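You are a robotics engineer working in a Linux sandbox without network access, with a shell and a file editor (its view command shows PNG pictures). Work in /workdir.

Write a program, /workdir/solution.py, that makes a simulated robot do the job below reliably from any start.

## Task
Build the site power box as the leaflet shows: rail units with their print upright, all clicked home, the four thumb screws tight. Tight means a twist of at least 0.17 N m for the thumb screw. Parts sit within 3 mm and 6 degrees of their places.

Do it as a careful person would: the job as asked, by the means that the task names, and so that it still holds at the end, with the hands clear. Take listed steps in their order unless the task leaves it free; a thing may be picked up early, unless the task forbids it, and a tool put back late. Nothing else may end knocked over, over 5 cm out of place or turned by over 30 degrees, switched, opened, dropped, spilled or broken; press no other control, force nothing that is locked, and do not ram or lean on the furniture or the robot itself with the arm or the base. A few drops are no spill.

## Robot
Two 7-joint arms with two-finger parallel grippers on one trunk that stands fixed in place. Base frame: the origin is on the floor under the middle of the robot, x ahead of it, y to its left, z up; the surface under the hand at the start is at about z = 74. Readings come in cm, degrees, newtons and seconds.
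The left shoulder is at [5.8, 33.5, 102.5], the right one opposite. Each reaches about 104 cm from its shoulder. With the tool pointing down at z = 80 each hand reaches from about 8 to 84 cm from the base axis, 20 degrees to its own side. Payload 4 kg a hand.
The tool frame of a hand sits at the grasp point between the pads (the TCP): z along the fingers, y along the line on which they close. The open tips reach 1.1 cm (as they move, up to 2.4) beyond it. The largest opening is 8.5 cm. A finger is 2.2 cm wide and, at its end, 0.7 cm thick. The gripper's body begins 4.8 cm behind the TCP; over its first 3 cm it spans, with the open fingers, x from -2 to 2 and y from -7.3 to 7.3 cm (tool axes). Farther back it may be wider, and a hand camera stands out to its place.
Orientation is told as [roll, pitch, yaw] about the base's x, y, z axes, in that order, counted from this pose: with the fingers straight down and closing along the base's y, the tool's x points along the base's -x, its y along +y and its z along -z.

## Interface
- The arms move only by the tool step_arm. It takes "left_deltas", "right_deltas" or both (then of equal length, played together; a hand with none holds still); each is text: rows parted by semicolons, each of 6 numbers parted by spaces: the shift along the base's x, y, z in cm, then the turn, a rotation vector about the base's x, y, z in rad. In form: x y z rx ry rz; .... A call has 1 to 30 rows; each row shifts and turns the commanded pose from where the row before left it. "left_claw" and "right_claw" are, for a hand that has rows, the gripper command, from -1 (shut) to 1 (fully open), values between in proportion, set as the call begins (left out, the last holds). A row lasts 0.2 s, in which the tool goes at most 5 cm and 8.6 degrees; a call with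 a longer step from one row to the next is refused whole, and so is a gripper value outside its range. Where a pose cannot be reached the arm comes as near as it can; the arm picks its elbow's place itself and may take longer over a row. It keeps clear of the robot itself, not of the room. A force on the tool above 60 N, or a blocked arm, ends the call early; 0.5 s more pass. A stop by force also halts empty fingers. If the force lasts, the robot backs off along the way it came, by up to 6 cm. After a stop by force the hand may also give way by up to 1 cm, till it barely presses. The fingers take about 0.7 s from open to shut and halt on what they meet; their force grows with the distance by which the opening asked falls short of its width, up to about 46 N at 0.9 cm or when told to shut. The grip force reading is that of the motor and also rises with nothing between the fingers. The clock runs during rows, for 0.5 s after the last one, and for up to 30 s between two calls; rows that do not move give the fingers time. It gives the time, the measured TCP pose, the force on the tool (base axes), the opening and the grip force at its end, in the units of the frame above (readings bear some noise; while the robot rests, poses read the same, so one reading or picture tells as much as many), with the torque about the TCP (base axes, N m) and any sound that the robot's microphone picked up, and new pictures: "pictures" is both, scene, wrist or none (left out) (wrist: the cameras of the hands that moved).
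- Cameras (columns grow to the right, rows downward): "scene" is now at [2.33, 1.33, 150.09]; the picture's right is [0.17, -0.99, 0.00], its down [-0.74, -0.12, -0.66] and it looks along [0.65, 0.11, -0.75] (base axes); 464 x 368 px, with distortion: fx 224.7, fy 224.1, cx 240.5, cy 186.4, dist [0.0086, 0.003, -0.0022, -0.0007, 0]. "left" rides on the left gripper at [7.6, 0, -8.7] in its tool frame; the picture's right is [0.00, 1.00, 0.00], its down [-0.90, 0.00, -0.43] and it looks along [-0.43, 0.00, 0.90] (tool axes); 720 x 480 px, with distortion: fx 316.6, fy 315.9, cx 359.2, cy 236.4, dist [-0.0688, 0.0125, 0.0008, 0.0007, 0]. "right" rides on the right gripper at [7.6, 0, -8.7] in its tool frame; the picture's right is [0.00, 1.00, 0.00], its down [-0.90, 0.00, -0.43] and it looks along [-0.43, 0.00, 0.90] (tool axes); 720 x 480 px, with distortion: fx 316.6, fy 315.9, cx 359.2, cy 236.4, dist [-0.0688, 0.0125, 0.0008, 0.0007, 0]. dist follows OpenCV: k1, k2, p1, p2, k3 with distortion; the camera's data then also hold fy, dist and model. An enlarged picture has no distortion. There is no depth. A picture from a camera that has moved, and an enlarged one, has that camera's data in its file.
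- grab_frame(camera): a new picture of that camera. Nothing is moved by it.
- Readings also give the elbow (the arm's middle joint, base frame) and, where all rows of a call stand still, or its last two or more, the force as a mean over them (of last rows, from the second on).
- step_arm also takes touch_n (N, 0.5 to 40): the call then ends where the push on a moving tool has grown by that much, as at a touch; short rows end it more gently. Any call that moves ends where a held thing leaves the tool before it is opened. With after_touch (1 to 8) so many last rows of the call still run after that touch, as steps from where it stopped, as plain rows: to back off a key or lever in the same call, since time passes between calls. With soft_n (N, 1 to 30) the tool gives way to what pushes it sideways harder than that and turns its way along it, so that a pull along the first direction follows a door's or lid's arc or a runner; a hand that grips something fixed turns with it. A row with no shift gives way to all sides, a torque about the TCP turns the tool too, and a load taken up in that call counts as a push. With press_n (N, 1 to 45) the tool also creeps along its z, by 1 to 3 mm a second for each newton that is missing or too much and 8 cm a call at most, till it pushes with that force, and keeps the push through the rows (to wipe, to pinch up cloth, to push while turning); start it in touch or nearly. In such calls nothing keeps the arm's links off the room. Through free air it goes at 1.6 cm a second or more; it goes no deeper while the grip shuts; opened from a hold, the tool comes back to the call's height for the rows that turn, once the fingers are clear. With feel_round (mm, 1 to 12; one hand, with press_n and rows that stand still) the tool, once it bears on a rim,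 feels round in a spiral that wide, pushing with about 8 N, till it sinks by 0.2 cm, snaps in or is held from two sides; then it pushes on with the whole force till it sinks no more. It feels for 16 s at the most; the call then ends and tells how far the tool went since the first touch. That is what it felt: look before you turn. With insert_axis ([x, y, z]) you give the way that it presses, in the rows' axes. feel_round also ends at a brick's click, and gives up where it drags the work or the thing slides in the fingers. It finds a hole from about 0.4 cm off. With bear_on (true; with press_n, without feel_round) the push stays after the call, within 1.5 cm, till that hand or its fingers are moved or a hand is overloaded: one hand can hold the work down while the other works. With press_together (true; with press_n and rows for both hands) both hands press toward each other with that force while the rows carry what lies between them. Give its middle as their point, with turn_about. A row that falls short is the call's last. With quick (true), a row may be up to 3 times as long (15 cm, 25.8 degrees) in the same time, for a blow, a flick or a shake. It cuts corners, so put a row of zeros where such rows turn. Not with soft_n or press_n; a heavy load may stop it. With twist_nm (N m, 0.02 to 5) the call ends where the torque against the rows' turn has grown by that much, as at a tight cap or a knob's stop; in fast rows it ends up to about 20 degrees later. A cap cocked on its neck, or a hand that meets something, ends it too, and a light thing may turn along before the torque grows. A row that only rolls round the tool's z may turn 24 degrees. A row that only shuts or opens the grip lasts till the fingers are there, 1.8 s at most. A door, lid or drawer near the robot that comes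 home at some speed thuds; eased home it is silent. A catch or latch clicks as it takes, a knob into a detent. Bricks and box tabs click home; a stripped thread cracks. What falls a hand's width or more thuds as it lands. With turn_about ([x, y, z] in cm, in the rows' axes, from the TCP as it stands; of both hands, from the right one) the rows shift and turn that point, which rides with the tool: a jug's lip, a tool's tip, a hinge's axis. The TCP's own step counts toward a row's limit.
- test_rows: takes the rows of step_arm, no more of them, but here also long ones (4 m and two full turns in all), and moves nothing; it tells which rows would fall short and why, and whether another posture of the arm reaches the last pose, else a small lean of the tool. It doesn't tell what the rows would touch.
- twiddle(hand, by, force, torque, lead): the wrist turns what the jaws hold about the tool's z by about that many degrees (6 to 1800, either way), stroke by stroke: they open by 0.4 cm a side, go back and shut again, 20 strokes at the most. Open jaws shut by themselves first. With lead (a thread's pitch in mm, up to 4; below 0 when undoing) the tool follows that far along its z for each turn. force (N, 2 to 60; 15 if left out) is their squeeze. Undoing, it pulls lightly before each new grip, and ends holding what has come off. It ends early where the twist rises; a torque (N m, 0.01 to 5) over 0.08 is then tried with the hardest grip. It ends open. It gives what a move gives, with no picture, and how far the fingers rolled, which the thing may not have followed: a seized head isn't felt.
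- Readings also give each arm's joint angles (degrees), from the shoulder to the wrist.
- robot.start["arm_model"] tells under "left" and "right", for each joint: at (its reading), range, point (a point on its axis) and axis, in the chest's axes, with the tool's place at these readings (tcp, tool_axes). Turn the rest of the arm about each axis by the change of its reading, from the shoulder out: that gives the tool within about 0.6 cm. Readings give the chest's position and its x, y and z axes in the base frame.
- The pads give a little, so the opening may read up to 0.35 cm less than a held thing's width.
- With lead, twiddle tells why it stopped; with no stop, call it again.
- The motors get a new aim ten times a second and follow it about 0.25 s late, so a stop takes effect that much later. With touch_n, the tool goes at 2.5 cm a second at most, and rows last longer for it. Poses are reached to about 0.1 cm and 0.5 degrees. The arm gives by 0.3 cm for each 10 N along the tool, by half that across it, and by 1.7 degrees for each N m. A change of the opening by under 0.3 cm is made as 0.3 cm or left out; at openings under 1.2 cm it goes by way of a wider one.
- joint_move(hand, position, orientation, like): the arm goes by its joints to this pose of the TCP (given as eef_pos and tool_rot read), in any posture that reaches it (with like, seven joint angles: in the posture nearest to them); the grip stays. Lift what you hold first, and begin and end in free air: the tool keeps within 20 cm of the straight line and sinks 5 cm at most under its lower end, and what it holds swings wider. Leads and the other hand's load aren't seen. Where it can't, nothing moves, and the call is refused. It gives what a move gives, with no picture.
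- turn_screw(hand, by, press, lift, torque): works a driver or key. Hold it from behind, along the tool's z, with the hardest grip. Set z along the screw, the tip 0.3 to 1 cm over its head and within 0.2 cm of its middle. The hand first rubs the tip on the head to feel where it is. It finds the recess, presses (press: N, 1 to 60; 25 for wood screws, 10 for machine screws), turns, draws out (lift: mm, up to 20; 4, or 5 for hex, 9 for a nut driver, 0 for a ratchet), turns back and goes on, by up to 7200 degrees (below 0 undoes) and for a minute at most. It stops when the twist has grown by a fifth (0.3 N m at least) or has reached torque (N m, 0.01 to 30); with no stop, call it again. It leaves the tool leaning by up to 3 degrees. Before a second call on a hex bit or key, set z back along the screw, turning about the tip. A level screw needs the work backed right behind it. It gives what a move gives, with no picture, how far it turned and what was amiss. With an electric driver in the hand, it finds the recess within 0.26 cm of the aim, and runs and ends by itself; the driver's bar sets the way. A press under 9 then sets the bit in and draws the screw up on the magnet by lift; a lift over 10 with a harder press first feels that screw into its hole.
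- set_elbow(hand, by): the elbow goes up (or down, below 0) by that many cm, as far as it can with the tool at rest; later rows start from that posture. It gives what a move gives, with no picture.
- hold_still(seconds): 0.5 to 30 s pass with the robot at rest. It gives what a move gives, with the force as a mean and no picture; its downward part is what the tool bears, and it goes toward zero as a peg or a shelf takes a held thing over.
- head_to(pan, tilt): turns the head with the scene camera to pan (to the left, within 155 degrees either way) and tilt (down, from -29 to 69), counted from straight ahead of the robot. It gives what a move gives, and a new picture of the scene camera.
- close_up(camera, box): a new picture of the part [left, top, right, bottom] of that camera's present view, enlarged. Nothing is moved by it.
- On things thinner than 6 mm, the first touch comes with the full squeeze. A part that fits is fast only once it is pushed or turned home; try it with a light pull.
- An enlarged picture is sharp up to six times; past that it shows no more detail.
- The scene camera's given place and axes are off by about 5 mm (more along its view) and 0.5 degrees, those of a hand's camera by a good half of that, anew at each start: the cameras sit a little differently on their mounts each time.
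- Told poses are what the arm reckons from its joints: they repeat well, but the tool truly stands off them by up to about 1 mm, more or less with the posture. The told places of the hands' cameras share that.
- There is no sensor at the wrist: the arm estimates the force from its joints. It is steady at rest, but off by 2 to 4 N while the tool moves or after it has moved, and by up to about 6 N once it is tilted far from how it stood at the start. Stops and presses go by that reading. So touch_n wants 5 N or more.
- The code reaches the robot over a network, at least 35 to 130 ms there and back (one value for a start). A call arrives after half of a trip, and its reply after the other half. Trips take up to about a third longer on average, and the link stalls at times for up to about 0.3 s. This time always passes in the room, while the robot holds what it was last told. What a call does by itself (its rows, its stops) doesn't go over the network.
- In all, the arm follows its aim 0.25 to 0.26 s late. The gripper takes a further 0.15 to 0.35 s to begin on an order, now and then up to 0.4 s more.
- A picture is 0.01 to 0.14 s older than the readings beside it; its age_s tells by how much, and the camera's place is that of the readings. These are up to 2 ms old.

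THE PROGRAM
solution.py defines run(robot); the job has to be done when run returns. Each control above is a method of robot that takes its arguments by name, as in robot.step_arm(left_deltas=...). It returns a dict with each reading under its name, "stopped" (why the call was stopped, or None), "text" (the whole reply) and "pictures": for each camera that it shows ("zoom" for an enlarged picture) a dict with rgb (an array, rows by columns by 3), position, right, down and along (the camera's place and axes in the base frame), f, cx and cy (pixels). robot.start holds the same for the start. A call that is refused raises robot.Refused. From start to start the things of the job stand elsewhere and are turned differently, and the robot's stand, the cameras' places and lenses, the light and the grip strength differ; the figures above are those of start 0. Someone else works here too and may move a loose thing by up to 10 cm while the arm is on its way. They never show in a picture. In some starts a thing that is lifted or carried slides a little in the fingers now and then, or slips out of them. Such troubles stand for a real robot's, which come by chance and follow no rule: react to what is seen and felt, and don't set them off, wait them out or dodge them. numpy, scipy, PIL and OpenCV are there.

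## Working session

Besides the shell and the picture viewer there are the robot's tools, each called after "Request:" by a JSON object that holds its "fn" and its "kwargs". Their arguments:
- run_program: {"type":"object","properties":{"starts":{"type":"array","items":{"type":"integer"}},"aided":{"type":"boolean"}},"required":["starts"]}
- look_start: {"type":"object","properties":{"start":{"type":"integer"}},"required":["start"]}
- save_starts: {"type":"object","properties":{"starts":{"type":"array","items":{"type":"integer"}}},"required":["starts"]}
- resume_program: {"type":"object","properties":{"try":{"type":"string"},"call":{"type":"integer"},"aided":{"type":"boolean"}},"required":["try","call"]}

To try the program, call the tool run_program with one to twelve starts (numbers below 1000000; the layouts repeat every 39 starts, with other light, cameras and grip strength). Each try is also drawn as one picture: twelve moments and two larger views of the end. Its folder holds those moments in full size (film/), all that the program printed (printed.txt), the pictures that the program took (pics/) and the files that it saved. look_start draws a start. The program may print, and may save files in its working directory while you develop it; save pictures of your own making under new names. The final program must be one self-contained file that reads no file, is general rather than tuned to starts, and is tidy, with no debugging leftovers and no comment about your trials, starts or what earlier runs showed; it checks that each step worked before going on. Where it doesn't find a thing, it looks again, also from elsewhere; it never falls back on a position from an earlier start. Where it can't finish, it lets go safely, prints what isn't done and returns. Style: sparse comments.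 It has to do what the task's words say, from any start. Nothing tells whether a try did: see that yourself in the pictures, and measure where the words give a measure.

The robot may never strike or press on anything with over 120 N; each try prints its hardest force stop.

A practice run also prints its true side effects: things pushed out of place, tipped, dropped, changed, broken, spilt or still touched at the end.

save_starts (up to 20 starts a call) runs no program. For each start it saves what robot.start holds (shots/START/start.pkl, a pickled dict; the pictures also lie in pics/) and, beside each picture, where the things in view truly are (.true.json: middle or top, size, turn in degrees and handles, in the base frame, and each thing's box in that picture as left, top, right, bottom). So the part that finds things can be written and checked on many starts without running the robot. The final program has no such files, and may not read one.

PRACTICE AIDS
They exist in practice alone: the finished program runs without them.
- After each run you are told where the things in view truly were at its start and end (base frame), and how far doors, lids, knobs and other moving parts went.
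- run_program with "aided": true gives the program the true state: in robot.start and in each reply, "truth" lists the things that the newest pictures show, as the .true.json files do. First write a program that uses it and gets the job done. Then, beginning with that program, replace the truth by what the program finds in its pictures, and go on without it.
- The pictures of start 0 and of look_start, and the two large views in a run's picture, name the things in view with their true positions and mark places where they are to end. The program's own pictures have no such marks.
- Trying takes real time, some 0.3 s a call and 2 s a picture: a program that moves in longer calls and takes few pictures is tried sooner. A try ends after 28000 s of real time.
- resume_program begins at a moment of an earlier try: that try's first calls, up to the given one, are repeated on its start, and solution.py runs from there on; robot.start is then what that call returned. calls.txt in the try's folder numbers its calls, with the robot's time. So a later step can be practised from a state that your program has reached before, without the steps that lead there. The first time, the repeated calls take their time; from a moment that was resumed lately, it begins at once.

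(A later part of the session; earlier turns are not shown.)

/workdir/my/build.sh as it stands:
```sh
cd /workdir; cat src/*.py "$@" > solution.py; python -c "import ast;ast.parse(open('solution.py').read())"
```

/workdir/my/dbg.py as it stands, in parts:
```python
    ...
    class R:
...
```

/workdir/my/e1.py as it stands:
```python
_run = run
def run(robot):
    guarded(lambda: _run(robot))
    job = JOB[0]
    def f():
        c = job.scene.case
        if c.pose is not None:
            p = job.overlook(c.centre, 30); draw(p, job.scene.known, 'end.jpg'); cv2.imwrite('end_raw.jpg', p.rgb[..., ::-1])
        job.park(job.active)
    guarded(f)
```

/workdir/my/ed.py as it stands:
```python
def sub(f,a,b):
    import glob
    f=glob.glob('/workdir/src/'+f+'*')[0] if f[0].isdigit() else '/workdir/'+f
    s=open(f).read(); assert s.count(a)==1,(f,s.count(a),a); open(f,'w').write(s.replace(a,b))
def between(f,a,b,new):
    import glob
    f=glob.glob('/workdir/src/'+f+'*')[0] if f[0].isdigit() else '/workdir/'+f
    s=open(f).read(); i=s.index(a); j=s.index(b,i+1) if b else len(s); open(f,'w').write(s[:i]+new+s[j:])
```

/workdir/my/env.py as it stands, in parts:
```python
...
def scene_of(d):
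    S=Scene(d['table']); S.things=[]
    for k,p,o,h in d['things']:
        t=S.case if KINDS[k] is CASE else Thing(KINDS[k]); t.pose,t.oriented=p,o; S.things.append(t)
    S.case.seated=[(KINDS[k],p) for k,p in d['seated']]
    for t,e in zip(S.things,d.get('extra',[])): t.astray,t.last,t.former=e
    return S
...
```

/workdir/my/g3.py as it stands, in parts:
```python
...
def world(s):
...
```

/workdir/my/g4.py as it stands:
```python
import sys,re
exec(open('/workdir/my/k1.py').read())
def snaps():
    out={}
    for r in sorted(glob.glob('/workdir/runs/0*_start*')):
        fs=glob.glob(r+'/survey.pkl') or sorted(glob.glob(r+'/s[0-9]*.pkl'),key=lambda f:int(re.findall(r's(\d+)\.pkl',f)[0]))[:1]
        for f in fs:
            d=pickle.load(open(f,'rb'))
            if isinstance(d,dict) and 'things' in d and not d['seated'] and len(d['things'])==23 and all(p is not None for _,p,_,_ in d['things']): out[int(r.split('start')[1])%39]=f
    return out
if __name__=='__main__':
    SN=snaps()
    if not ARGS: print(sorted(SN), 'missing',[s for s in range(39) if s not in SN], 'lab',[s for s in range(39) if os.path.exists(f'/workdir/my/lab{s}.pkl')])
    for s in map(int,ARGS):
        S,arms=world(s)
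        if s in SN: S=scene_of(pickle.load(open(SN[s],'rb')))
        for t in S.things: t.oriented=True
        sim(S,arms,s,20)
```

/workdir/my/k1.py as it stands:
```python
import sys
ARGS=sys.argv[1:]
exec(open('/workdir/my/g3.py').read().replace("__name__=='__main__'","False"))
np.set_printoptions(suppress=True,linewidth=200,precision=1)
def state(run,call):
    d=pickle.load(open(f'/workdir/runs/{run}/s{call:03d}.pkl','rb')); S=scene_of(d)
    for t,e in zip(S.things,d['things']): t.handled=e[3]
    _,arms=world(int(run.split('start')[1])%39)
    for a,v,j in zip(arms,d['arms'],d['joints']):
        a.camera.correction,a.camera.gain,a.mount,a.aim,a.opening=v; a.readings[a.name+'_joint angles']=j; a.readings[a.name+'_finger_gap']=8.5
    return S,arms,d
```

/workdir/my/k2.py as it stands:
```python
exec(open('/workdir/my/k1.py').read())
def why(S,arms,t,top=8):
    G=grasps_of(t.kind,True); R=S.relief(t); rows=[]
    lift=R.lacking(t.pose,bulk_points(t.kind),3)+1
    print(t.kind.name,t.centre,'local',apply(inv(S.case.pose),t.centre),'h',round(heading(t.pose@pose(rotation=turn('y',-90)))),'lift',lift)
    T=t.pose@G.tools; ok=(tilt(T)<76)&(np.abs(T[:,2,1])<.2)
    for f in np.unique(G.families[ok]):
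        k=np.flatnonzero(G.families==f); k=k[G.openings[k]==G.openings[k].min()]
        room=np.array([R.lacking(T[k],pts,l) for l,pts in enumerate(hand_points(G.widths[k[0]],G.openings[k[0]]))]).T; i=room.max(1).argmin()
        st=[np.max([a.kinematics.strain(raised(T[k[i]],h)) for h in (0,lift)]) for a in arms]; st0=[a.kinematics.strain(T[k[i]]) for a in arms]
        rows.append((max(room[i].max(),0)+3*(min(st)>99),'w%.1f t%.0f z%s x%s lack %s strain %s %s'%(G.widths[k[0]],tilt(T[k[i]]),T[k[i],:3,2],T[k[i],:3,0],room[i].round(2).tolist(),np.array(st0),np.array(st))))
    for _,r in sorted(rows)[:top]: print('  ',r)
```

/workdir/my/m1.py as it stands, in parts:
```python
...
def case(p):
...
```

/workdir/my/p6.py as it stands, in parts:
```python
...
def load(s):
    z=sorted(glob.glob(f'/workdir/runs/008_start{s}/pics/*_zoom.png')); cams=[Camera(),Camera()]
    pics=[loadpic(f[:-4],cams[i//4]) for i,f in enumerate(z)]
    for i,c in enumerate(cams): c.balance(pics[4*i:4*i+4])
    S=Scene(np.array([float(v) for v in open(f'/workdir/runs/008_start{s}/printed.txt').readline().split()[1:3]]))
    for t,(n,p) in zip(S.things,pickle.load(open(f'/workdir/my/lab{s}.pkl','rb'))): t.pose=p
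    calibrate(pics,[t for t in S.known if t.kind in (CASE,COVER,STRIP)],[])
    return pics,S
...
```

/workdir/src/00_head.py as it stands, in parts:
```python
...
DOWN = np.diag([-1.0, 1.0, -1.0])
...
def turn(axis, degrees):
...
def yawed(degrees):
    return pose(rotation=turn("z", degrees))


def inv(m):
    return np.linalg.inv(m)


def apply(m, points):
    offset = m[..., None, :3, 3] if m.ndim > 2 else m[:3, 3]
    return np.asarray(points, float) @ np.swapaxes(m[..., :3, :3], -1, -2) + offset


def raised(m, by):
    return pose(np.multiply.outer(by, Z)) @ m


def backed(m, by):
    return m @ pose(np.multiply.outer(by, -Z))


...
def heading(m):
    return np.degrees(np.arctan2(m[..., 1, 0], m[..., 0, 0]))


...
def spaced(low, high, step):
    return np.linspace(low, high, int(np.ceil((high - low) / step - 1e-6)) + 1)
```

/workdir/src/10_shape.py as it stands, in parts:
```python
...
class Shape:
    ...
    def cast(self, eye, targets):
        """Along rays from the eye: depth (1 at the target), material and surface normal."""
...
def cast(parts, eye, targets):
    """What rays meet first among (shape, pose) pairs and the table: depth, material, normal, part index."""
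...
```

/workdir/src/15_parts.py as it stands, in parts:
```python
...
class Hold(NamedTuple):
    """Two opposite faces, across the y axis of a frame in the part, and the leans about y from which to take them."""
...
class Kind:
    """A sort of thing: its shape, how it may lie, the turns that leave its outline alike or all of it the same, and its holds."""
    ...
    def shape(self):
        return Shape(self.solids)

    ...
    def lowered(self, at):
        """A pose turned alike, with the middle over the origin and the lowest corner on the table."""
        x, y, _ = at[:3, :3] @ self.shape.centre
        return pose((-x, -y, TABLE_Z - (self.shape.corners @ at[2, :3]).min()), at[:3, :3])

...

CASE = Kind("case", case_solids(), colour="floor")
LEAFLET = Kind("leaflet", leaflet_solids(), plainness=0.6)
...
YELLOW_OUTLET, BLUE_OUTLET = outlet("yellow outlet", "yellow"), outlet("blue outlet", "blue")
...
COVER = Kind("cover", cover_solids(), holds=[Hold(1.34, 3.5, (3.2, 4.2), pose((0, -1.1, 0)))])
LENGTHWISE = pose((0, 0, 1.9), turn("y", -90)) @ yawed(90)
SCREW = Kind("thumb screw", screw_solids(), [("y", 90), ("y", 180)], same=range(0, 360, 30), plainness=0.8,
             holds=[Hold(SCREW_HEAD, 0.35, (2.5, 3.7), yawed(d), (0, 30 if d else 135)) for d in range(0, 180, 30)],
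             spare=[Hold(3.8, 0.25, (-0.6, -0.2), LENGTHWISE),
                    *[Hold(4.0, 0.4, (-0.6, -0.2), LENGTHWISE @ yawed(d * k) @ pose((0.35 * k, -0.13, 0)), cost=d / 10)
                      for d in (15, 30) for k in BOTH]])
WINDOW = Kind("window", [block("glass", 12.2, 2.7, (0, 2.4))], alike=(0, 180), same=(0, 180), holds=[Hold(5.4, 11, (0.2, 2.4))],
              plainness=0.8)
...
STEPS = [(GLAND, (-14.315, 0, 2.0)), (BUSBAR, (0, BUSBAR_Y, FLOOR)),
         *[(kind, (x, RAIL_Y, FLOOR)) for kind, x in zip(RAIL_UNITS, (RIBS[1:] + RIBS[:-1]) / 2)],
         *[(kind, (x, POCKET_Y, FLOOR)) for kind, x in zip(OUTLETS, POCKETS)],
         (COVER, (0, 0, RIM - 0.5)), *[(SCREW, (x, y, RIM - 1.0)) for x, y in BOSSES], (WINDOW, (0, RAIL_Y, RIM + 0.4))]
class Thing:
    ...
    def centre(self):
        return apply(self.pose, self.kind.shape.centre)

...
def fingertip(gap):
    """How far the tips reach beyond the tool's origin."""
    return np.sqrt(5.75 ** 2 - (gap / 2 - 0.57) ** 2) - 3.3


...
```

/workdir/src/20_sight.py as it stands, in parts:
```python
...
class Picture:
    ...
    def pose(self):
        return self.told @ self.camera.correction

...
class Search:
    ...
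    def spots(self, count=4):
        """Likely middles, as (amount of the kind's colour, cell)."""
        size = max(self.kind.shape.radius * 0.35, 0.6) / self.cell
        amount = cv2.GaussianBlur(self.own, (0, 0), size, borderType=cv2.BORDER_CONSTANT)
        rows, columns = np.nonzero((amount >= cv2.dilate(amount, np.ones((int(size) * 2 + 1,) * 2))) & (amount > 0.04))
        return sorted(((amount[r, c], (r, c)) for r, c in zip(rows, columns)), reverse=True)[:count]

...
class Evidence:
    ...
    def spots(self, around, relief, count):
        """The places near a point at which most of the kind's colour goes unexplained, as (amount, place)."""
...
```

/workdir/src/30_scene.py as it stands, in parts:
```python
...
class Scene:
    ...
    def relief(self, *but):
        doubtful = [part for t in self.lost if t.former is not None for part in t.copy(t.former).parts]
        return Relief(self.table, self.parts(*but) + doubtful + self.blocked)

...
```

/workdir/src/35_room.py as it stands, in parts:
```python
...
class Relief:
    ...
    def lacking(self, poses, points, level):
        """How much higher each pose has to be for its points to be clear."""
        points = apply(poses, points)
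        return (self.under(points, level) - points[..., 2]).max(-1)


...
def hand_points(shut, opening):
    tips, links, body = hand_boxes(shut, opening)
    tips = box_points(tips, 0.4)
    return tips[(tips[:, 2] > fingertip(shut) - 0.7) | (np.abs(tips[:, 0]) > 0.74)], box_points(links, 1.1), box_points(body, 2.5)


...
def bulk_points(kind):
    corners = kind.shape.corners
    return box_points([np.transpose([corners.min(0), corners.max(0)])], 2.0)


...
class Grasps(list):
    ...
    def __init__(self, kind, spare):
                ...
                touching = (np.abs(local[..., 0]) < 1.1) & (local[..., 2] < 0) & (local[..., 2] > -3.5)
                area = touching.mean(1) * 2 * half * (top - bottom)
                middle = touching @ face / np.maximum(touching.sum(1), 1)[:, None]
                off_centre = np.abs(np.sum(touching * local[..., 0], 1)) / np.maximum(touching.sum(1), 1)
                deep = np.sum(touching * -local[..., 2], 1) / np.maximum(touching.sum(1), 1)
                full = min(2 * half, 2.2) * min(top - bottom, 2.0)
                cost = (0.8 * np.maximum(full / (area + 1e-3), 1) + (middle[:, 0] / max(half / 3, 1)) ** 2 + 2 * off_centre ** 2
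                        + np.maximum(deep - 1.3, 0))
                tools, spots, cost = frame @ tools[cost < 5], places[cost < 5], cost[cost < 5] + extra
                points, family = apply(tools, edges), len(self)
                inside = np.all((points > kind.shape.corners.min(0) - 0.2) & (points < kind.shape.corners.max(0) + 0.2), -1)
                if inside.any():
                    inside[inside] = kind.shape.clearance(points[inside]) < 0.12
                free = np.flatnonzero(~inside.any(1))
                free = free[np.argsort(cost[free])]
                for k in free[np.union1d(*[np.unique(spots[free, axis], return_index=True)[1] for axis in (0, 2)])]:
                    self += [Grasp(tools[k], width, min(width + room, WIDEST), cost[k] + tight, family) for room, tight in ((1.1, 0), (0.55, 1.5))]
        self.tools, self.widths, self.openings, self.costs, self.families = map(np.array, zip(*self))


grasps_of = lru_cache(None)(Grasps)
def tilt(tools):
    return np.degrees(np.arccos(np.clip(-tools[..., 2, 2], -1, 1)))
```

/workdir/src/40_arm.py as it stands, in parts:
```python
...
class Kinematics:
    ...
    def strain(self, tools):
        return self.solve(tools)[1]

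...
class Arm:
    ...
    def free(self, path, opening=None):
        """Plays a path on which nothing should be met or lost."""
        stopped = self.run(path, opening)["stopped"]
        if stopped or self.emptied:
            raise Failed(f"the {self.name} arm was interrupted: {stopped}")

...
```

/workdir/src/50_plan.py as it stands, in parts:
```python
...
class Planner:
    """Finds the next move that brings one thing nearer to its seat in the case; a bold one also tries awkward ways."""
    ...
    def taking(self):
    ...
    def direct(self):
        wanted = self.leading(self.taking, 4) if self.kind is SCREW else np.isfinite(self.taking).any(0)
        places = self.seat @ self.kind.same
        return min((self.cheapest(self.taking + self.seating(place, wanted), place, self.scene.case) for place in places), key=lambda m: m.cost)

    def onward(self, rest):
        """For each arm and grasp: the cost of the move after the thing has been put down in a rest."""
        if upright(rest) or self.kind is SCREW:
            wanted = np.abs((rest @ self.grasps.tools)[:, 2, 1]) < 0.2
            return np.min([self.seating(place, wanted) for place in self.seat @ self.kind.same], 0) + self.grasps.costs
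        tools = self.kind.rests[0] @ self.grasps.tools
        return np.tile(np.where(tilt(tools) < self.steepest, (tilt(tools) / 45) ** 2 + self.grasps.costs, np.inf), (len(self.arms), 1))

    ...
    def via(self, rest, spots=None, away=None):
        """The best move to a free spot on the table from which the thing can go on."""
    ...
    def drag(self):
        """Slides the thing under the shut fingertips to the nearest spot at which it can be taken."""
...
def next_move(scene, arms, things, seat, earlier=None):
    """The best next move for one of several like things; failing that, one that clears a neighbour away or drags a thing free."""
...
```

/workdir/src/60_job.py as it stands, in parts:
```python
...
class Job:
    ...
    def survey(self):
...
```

```bash
cd /workdir; grep -n "clearance" src/*.py; cat > /tmp/e.py <<'E'
from ed import *
between('10',"        heights = np.tensordot(self.planes","    def cast(self","""        heights = (self.planes[:, :3] @ np.float32(part).T + self.planes[:, 3:] for part in np.array_split(points, len(points) // 4000 + 1))
        return np.concatenate([np.maximum.reduceat(part, self.first)[~self.hollow].min(0) for part in heights])

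""")
between('15',"             spare=[Hold(3.8, 0.25","WINDOW = Kind","""             spare=[Hold(3.8 + 0.2 * bool(d), 0.3, (-0.5, -0.25), LENGTHWISE @ yawed(d) @ pose((d / 60, -0.13 * np.sign(abs(d)), 0)), cost=abs(d) / 10)
                    for d in (0, 8, -8, 16, -16, 28, -28)])
""")
E
PYTHONPATH=/workdir/my python /tmp/e.py; cat > /tmp/k.py <<'E'
exec(open('/workdir/my/k2.py').read())
import resource
t0=time.time(); grasps_of(BLUE_OUTLET,False); print(time.time()-t0,resource.getrusage(resource.RUSAGE_SELF).ru_maxrss//1024)
for r in ('025_start121','024_start82'):
  d=pickle.load(open(f'/workdir/runs/{r}/survey.pkl','rb')); S=scene_of(d); _,arms=world(4)
  t=min([t for t in S.known if t.kind is SCREW],key=lambda t:np.linalg.norm(t.centre[:2]-[54.7,18.3]))
  why(S,arms,t,6)
E
python /tmp/k.py
```

```text
src/10_shape.py:60:    def clearance(self, points):
src/35_room.py:98:                    inside[inside] = kind.shape.clearance(points[inside]) < 0.12
7.085726499557495 187
thumb screw [54.7 18.3 75.1] local [ -3.2 -10.3   1.1] h 98 lift 8.400001525878906
   w4.0 t8 z[ 0.1 -0.  -1. ] x[ 1.  -0.   0.1] lack [-0.08, -1.81, -4.54] strain [0.1 0.8] [0.1 0.8]
   w4.0 t8 z[ 0.1 -0.  -1. ] x[-1.   0.  -0.1] lack [-0.08, -1.81, -4.47] strain [0.1 0.8] [0.1 0.8]
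   w4.0 t15 z[ 0.3 -0.  -1. ] x[ 1.  -0.   0.3] lack [0.06, -1.51, -4.72] strain [0.4 0.8] [0.4 0.8]
   w4.0 t15 z[ 0.3 -0.  -1. ] x[-1.   0.  -0.3] lack [0.06, -1.51, -4.52] strain [0.4 0.8] [0.4 0.8]
   w4.0 t45 z[ 0.7 -0.  -0.7] x[ 0.7 -0.   0.7] lack [0.25, -0.11, -0.28] strain [5.  0.9] [5.  0.9]
   w4.0 t45 z[ 0.7 -0.  -0.7] x[-0.7  0.  -0.7] lack [0.25, -0.11, 0.13] strain [5.  0.9] [5.  0.9]
thumb screw [54.7 18.3 75.1] local [ -3.2 -10.3   1.1] h 98 lift 8.400001525878906
   w4.0 t8 z[ 0.1 -0.  -1. ] x[ 1.  -0.   0.1] lack [-0.08, -1.81, -4.54] strain [0.1 0.8] [0.1 0.8]
   w4.0 t8 z[ 0.1 -0.  -1. ] x[-1.   0.  -0.1] lack [-0.08, -1.81, -4.47] strain [0.1 0.8] [0.1 0.8]
   w4.0 t23 z[ 0.4 -0.  -0.9] x[ 0.9 -0.   0.4] lack [0.05, -1.3, -4.16] strain [1.4 0.8] [1.4 0.8]
   w4.0 t23 z[ 0.4 -0.  -0.9] x[-0.9  0.  -0.4] lack [0.05, -1.3, -3.28] strain [1.4 0.8] [1.4 0.8]
   w4.0 t15 z[ 0.3 -0.  -1. ] x[ 1.  -0.   0.3] lack [0.06, -1.51, -4.72] strain [0.4 0.8] [0.4 0.8]
   w4.0 t15 z[ 0.3 -0.  -1. ] x[-1.   0.  -0.3] lack [0.06, -1.51, -4.52] strain [0.4 0.8] [0.4 0.8]
```

```bash
cd /workdir; cat > /tmp/e.py <<'E'
from ed import *
between('15',"             spare=[Hold(3.8 + 0.2","WINDOW = Kind","""             spare=[lengthwise(d) for d in (0, 8, -8, 16, -16, 28, -28)])
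""")
sub('15','LENGTHWISE = pose((0, 0, 1.9), turn("y", -90)) @ yawed(90)\n','')
sub('15','CASE = Kind("case"','''def lengthwise(askew):
    """A hold on the two ends of a screw that lies too near a wall for the fingers to pass beside it."""
    frame = pose((0, 0, 1.9), turn("y", -90)) @ yawed(90 + askew) @ pose((askew / 60, -0.13 * bool(askew), 0))
    return Hold(4.0 if askew else 3.8, 0.3, (-0.5, -0.25), frame, cost=abs(askew) / 10)


CASE = Kind("case"''')
E
PYTHONPATH=/workdir/my python /tmp/e.py; python my/g4.py
export OMP_NUM_THREADS=1 OPENBLAS_NUM_THREADS=1; (python my/g4.py $(seq 0 2 38) > /tmp/a.txt 2>&1 & python my/g4.py $(seq 1 2 37) > /tmp/b.txt 2>&1; wait); cat /tmp/a.txt /tmp/b.txt | sort -n | cut -c1-260
```

```text
[0, 1, 2, 3, 4, 5, 6, 7, 8, 9, 10, 11, 12, 13, 14, 15, 16, 17, 18, 19, 20, 21, 22, 23, 24, 25, 26, 27, 28, 29, 30, 31, 32, 33, 34, 35, 36, 37, 38] missing [] lab [0, 3, 7, 10, 16, 21, 27, 38]
0 [70. 15.] n 36 t49 
1 [58.  7.] n 34 t52 
2 [56. -3.] n 31 t17 
3 [63. 14.] n 35 t22 
4 [65. 15.] n 40 t40 
5 [65. 10.] n 35 t27 
6 [64. -3.] n 33 t31 thum:FAIL[77.  7. 75.]t15
7 [57. -3.] n 37 t28 
8 [54. 15.] n 40 t27 
9 [61. 10.] n 33 t16 
10 [60.  2.] n 31 t11 
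11 [60. -5.] n 37 t34 
12 [65. -8.] n 32 t12 
13 [60. 10.] n 35 t23 
14 [50. 12.] n 35 t20 
15 [55. 10.] n 35 t21 
16 [59. 23.] n 34 t27 thum:FAIL[99.  0. 75.]t0
17 [65.  0.] n 36 t42 
18 [60.  5.] n 36 t22 
19 [53.  6.] n 33 t16 
20 [66. 11.] n 36 t25 
21 [59. -7.] n 39 t33 
22 [54. -1.] n 36 t22 
23 [69. 12.] n 34 t26 
24 [55.  0.] n 37 t26 
25 [55.  5.] n 39 t26 
26 [55.  5.] n 34 t18 
27 [58.  8.] n 31 t11 
28 [50. 17.] n 35 t20 
29 [50.  5.] n 40 t55 thum:FAIL[63.  6. 75.]t0
30 [63. -3.] n 39 t23 
31 [65. 10.] n 38 t36 
32 [61. 17.] n 36 t21 
33 [60. 10.] n 38 t27 
34 [55. -0.] n 37 t23 
35 [65.  0.] n 37 t16 
36 [61.  5.] n 38 t18 
37 [69.  9.] n 35 t23 
38 [70. -5.] n 40 t31 supp:r30/60W(21)r30/30(6)
```

```bash
cd /workdir; cat > /tmp/k.py <<'E'
exec(open('/workdir/my/g4.py').read().replace("__name__=='__main__'","False"))
def why(S,arms,t,top=8):
    G=grasps_of(t.kind,True); R=S.relief(t); rows=[]
    lift=R.lacking(t.pose,bulk_points(t.kind),3)+1
    print(t.kind.name,t.centre,'local',apply(inv(S.case.pose),t.centre),'h',round(heading(t.pose@pose(rotation=turn('y',-90)))),'lift',lift)
    T=t.pose@G.tools; ok=(tilt(T)<76)&(np.abs(T[:,2,1])<.2)
    for f in np.unique(G.families[ok]):
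        k=np.flatnonzero(G.families==f); k=k[G.openings[k]==G.openings[k].min()]
        room=np.array([R.lacking(T[k],pts,l) for l,pts in enumerate(hand_points(G.widths[k[0]],G.openings[k[0]]))]).T; i=room.max(1).argmin()
        st=[np.max([a.kinematics.strain(raised(T[k[i]],h)) for h in (0,lift)]) for a in arms]; st0=[a.kinematics.strain(T[k[i]]) for a in arms]
        rows.append((max(room[i].max(),0)+3*(min(st)>99),'w%.1f t%.0f z%s x%s lack %s strain %s %s'%(G.widths[k[0]],tilt(T[k[i]]),T[k[i],:3,2],T[k[i],:3,0],room[i].round(2).tolist(),np.array(st0),np.array(st))))
    for _,r in sorted(rows)[:top]: print('  ',r)
SN=snaps()
for s,p in ((6,[77,7]),(29,[63,6])):
    print(SN[s]); S=scene_of(pickle.load(open(SN[s],'rb'))); _,arms=world(s)
    t=min([t for t in S.known if t.kind is SCREW],key=lambda t:np.linalg.norm(t.centre[:2]-p))
    S.things=[o for o in S.things if o is t or not o.kind.holds or o.kind is WINDOW]; S.case.seated=[(k,pose(q)) for k,q in STEPS[:15]]
    print(S.case.pose,[(o.kind.name,o.centre) for o in S.things]); why(S,arms,t,6)
E
python /tmp/k.py
```

```text
/workdir/runs/019_start45/s026.pkl
[[ 0.   1.   0.  64.3]
 [-1.   0.   0.  -2.8]
 [ 0.   0.   1.  74. ]
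 [ 0.   0.   0.   1. ]] [('case', array([64.3, -2.8, 76.7])), ('leaflet', array([95.9, -2.7, 87.3])), ('screw holder', array([50.8, -2.1, 74.8])), ('thumb screw', array([77. ,  7.2, 75.1])), ('window', array([48.9, 37. , 75.2]))]
thumb screw [77.   7.2 75.1] local [-9.8 12.8  1.1] h -176 lift 8.800003051757812
   w2.2 t8 z[ 0.1  0.  -1. ] x[-1.  -0.1 -0.1] lack [0.32, -0.55, -0.83] strain [2.2 inf] [4.1 inf]
   w2.2 t8 z[ 0.1  0.  -1. ] x[1.  0.1 0.1] lack [0.32, -0.55, -1.93] strain [ 2. inf] [3.9 inf]
   w2.2 t15 z[ 0.3  0.  -1. ] x[-1.  -0.1 -0.3] lack [0.46, -0.11, 0.43] strain [0.1 inf] [0.2 inf]
   w2.2 t15 z[ 0.3  0.  -1. ] x[1.  0.1 0.3] lack [0.46, -0.11, -0.29] strain [ 0. inf] [0.1 inf]
   w2.2 t23 z[ 0.4  0.  -0.9] x[-0.9 -0.1 -0.4] lack [-0.84, 2.01, -0.4] strain [0.  0.4] [0.  1.3]
   w2.2 t23 z[ 0.4  0.  -0.9] x[0.9 0.1 0.4] lack [-0.84, 2.01, -0.49] strain [0.  0.4] [0.  1.3]
/workdir/runs/011_start29/s028.pkl
[[ 0.  1.  0. 50.]
 [-1.  0.  0.  5.]
 [ 0.  0.  1. 74.]
 [ 0.  0.  0.  1.]] [('case', array([50. ,  5. , 76.7])), ('leaflet', array([81.3,  5.8, 87.3])), ('screw holder', array([35.9,  3. , 74.8])), ('thumb screw', array([62.6,  6.3, 75.1])), ('window', array([33.5, 35.8, 75.2]))]
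thumb screw [62.6  6.3 75.1] local [-1.3 12.6  1.1] h 70 lift 8.800003051757812
   w3.8 t0 z[-0. -0. -1.] x[ 0.9 -0.3 -0. ] lack [-0.22, -1.14, -3.18] strain [0.  0.3] [0.  1.2]
   w3.8 t0 z[-0. -0. -1.] x[-0.9  0.3 -0. ] lack [-0.22, -1.14, -2.19] strain [1.3 0.3] [1.5 1.2]
   w3.8 t15 z[-0.2  0.1 -1. ] x[ 0.9 -0.3 -0.3] lack [-0.39, -1.87, -0.02] strain [1.6 inf] [4.8 inf]
   w3.8 t15 z[-0.2  0.1 -1. ] x[-0.9  0.3  0.3] lack [-0.39, -1.87, -5.08] strain [ 5. inf] [7.3 inf]
   w3.8 t8 z[-0.1  0.  -1. ] x[ 0.9 -0.3 -0.1] lack [-0.23, -1.49, -2.2] strain [0.  2.7] [ 0. inf]
   w3.8 t8 z[-0.1  0.  -1. ] x[-0.9  0.3  0.1] lack [-0.23, -1.49, -3.62] strain [2.1 2.7] [2.4 inf]
```

```bash
cd /workdir; python - <<'E'
s=open('/tmp/k.py').read()
open('/workdir/my/k3.py','w').write(s[:s.index("SN=snaps()")]+'''SN=snaps()
def late(s,p,n=15):
    S=scene_of(pickle.load(open(SN[s],'rb'))); _,arms=world(s)
    t=min([t for t in S.known if t.kind is SCREW],key=lambda t:np.linalg.norm(t.centre[:2]-p))
    S.things=[o for o in S.things if o is t or not o.kind.holds or o.kind is WINDOW]; S.case.seated=[(k,pose(q)) for k,q in STEPS[:n]]
    return S,arms,t
''')
E
cat > /tmp/k.py <<'E'
exec(open('/workdir/my/k3.py').read())
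for s,p in ((6,[77,7]),(29,[63,6])):
    S,arms,t=late(s,p,18); seat=raised(pose(STEPS[18][1]),.6); print(t.pose.round(2)*100)
    P=Planner(S,arms,t,seat,bold=True); print('taking',P.taking.min(),'direct',P.direct().cost,'onward',P.onward(SCREW.lowered(t.pose)).min(),'via',P.via(SCREW.lowered(t.pose)).cost)
    P=Planner(S,arms,t,seat); m=P.drag(); print('drag',m.cost)
    yaws=heading(S.case.pose)+np.arange(0,360,30); corners=apply(t.pose,SCREW.shape.corners); top=corners[corners[:,2]>corners[:,2].max()-.05].mean(0)
    tools = backed(pose(top, (turn("z", yaws)[:, None] @ turn("y", spaced(-30, 30, 7.5)) @ DOWN).reshape(-1, 3, 3)), fingertip(0)); tools = raised(tools, 1.1 * np.abs(tools[:, 2, 0]))
    room=np.array([P.relief.lacking(tools,pts,l) for l,pts in enumerate(hand_points(0.,0.))]).T; st=np.min([a.kinematics.strain(tools) for a in arms],0)
    for k in np.argsort(room.max(1)+9*~np.isfinite(st))[:4]: print(top,tools[k,:3,2],tools[k,:3,0],room[k],st[k])
E
python /tmp/k.py
```

```text
[[  -0.    7. -100. 7886.]
 [  -0. -100.   -7.  735.]
 [-100.    0.    0. 7510.]
 [   0.    0.    0.  100.]]
taking inf direct inf onward 0.8677800190991345 via inf
drag inf
[75.8  7.1 76.2] [ 0.1  0.  -1. ] [-1.  -0.  -0.1] [-2.1  0.4 -3.2] 1.5444638519261666
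[75.8  7.1 76.2] [ 0.1 -0.1 -1. ] [-0.9  0.5 -0.1] [-2.1  0.4 -3.5] 3.7667741806918724
[75.8  7.1 76.2] [ 0.1  0.1 -1. ] [-0.8 -0.5 -0.1] [-2.1  0.4 -2.9] 3.286336237275587
[75.8  7.1 76.2] [ 0.1 -0.1 -1. ] [ 0.9 -0.5  0.1] [-2.1  0.4 -3.6] 0.9717057146516859
[[   0.  -94.   35. 6194.]
 [   0.   35.   94.  448.]
 [-100.    0.    0. 7510.]
 [   0.    0.    0.  100.]]
taking 3.1805789478021316 direct inf onward 0.8400000000000001 via 7.266412135181953
drag 0.08000000000000002
[63.   7.4 76.2] [-0.1  0.1 -1. ] [-0.9  0.5  0.1] [-2.1 -3.4 -5.5] 2.888815534111542
[63.   7.4 76.2] [ 0.  0. -1.] [-0.9  0.5  0. ] [-2.1 -3.1 -4.1] 0.8008690135978341
[63.   7.4 76.2] [ 0.1  0.  -1. ] [-1.  -0.  -0.1] [-2.1 -5.4 -3.1] 0.04000000000000001
[63.   7.4 76.2] [ 0.  0. -1.] [-1. -0.  0.] [-2.1 -5.5 -4.1] 0.05532117694552403
```

```bash
cd /workdir; cat > /tmp/e.py <<'E'
from ed import *
sub('35',"""                tools, spots, cost = frame @ tools[cost < 5], places[cost < 5], cost[cost < 5] + extra
""","""                tools, spots, deep, cost = frame @ tools[cost < 5], places[cost < 5], deep[cost < 5], cost[cost < 5] + extra
""")
sub('35',"free = free[np.argsort(cost[free])]","free = free[np.argsort((cost + 0.02 * np.abs(deep - 0.5))[free])]")
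sub('50',"""        tools = raised(tools, 1.1 * np.abs(tools[:, 2, 0]))
""","""        tools = (raised(tools, 1.1 * np.abs(tools[:, 2, 0]))[:, None] @ pose(np.outer([0, -0.7, 0.7], X))).reshape(-1, 4, 4)
""")
E
PYTHONPATH=/workdir/my python /tmp/e.py; python /tmp/k.py | grep -v "^\[\| \["; cat > /tmp/k2.py <<'E'
exec(open('/workdir/my/k3.py').read())
for s in (29,6):
    S,arms=world(s); S=scene_of(pickle.load(open(SN[s],'rb')))
    for t in S.things: t.oriented=True
    print([t.centre for t in S.things if t.kind in (SCREW,WINDOW)])
    sim(S,arms,s,0)
E
python /tmp/k2.py
```

```text
taking inf direct inf onward 0.8677800190991345 via inf
drag 3.649269090376762
taking 3.1805789478021316 direct inf onward 0.8400000000000001 via 7.268424810312054
drag 0.08000000000000002
[array([62.6,  6.3, 75.1]), array([62.6,  6.3, 75.1]), array([65.7, -2.8, 75.1]), array([ 29.7, -14.3,  75.1]), array([33.5, 35.8, 75.2])]
29 [50.  5.] n 40 t109 cabl:l15/15(4) busb:r0/0(3) main:r0/0L(10)r60/30(8)r0/0(2) eart:r30/60(11)r0/0(3) surg:l45/45(11)r0/0(2) supp:r0/0L(10)r45/45(9)r0/0(2) circ:r30/60(10)r0/0(2) circ:r0/0WL(10)r45/45(7)r0/0(2) circ:r0/0L(9)r45/45(8)r0/0(2) neut:r0/0L(9)r45/45(7)r0/0(2) eart:r30/60W(14)r0/0(3) yell:r20/60(8)r0/0(2) blue:r35/45(7)r0/0(2) blue:r25/25L(8)r20/60(6)r0/0(2) cove:l0/0(3) thum:r0/0L(6)r45/45(5)t0 thum:l15/15L(7)r60/30(5)t0 thum:FAIL[63.  6. 75.]t0 thum:l8/8L(7)r30/60(6)t0 wind:l15/15(7)
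[array([77. ,  7.2, 75.1]), array([ 67.5, -22.3,  75.1]), array([81.6, -3.2, 75.1]), array([47.1, 14.4, 75.1]), array([48.9, 37. , 75.2])]
6 [64. -3.] n 36 t36 cabl:l0/0(3) busb:l0/0(3) main:r0/0L(9)r30/60(11)l0/0(3) eart:r30/60W(15)r15/15(4) surg:r0/0L(9)r45/45(9)r15/15(4) supp:r15/15L(11)r60/30(10)r15/15(3) circ:r15/15(3) circ:r0/0(3) circ:r30/60(11)r0/0(2) neut:r45/45(9)r0/0(2) eart:r45/45(8)r0/0(2) yell:r10/10L(8)r20/60(6)r0/0(2) blue:r0/0(2) blue:r35/45(6)r0/0(2) cove:l0/0(2) thum:r30/60(6)t0 thum:r30/60(13)t0 thum:r8/8L(7)r30/60(5)t0 thum:l8/8L(4)l15/15L(6)l30/60(4)t15 wind:l15/15(5)
```

```bash
cd /workdir; cat > /tmp/e.py <<'E'
from ed import *
sub('35',"""                for k in free[np.union1d(*[np.unique(spots[free, axis], return_index=True)[1] for axis in (0, 2)])]:
""","""                best = free[np.union1d(*[np.unique(spots[free, axis], return_index=True)[1] for axis in (0, 2)])]
                for k in free if spare and kind is SCREW else best:
""")
E
PYTHONPATH=/workdir/my python /tmp/e.py; cat > /tmp/k.py <<'E'
exec(open('/workdir/my/k3.py').read())
import resource
t0=time.time(); print(len(grasps_of(SCREW,True)),time.time()-t0)
for s,p in ((6,[77,7]),(4,[55,18]),(17,[79,-8]),(33,[75,3]),(38,[85,-1])):
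    S,arms,t=late(s,p,18); seat=raised(pose(STEPS[18][1]),.6); t0=time.time()
    m=next_move(S,arms,[t],seat); print(s,t.centre,m.cost,m.grasp.width,m.grasp.cost,tilt(m.tool),m.arm.name,m.thing.kind.name,'%.1fs'%(time.time()-t0), 'tip',apply(inv(t.pose),apply(m.tool,[0,0,fingertip(m.grasp.width)])).round(2).tolist())
print(resource.getrusage(resource.RUSAGE_SELF).ru_maxrss//1024)
E
python /tmp/k.py
```

```text
106240 3.2389869689941406
6 [77.   7.2 75.1] 9.278118430291855 2.2 3.6501400502779653 14.999999999999996 left thumb screw 20.4s tip [0.29, 0.0, 1.7]
4 [54.7 18.3 75.1] 7.884480321238014 4.0 2.0120616351098164 14.999999999999996 left thumb screw 18.8s tip [0.6, 0.21, 2.06]
17 [78.3 -9.8 75.1] 9.853154415259393 4.0 3.6475980934765797 14.999999999999996 right thumb screw 20.3s tip [0.6, 0.67, 1.69]
33 [74.   1.8 75.1] 10.70509573463299 4.0 3.805800501007633 14.999999999999996 right thumb screw 20.8s tip [0.45, 0.54, 1.76]
38 [86.6  0.4 75.1] 8.032893791213064 0.0 0.0 29.999999999999993 left thumb screw 38.7s tip [-1.28, 0.6, 2.99]
736
```

```bash
cd /workdir; cat > /tmp/e.py <<'E'
from ed import *
sub('35',"""                best = free[np.union1d(*[np.unique(spots[free, axis], return_index=True)[1] for axis in (0, 2)])]
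                for k in free if spare and kind is SCREW else best:
""","""                for k in free[np.union1d(*[np.unique(spots[free, axis], return_index=True)[1] for axis in (0, 2)])]:
""")
E
PYTHONPATH=/workdir/my python /tmp/e.py; python /tmp/k.py
```

```text
17380 3.2670795917510986
6 [77.   7.2 75.1] 3.649269090376762 0.0 0.0 7.500000000000012 left thumb screw 8.1s tip [-1.31, 0.04, 2.41]
4 [54.7 18.3 75.1] 10.141661769514702 4.0 4.497641754533297 7.500000000000012 left thumb screw 4.1s tip [0.75, 0.94, 2.16]
17 [78.3 -9.8 75.1] 10.872045561519926 4.0 4.617079755385103 14.999999999999996 right thumb screw 4.5s tip [0.3, 0.8, 1.62]
33 [74.   1.8 75.1] 10.70509573463299 4.0 3.805800501007633 14.999999999999996 right thumb screw 4.9s tip [0.45, 0.54, 1.76]
38 [86.6  0.4 75.1] 8.032893791213064 0.0 0.0 29.999999999999993 left thumb screw 7.8s tip [-1.28, 0.6, 2.99]
242
```

```bash
cd /workdir; bash my/build.sh my/dbg.py my/e1.py
```

```text
(no output)
```

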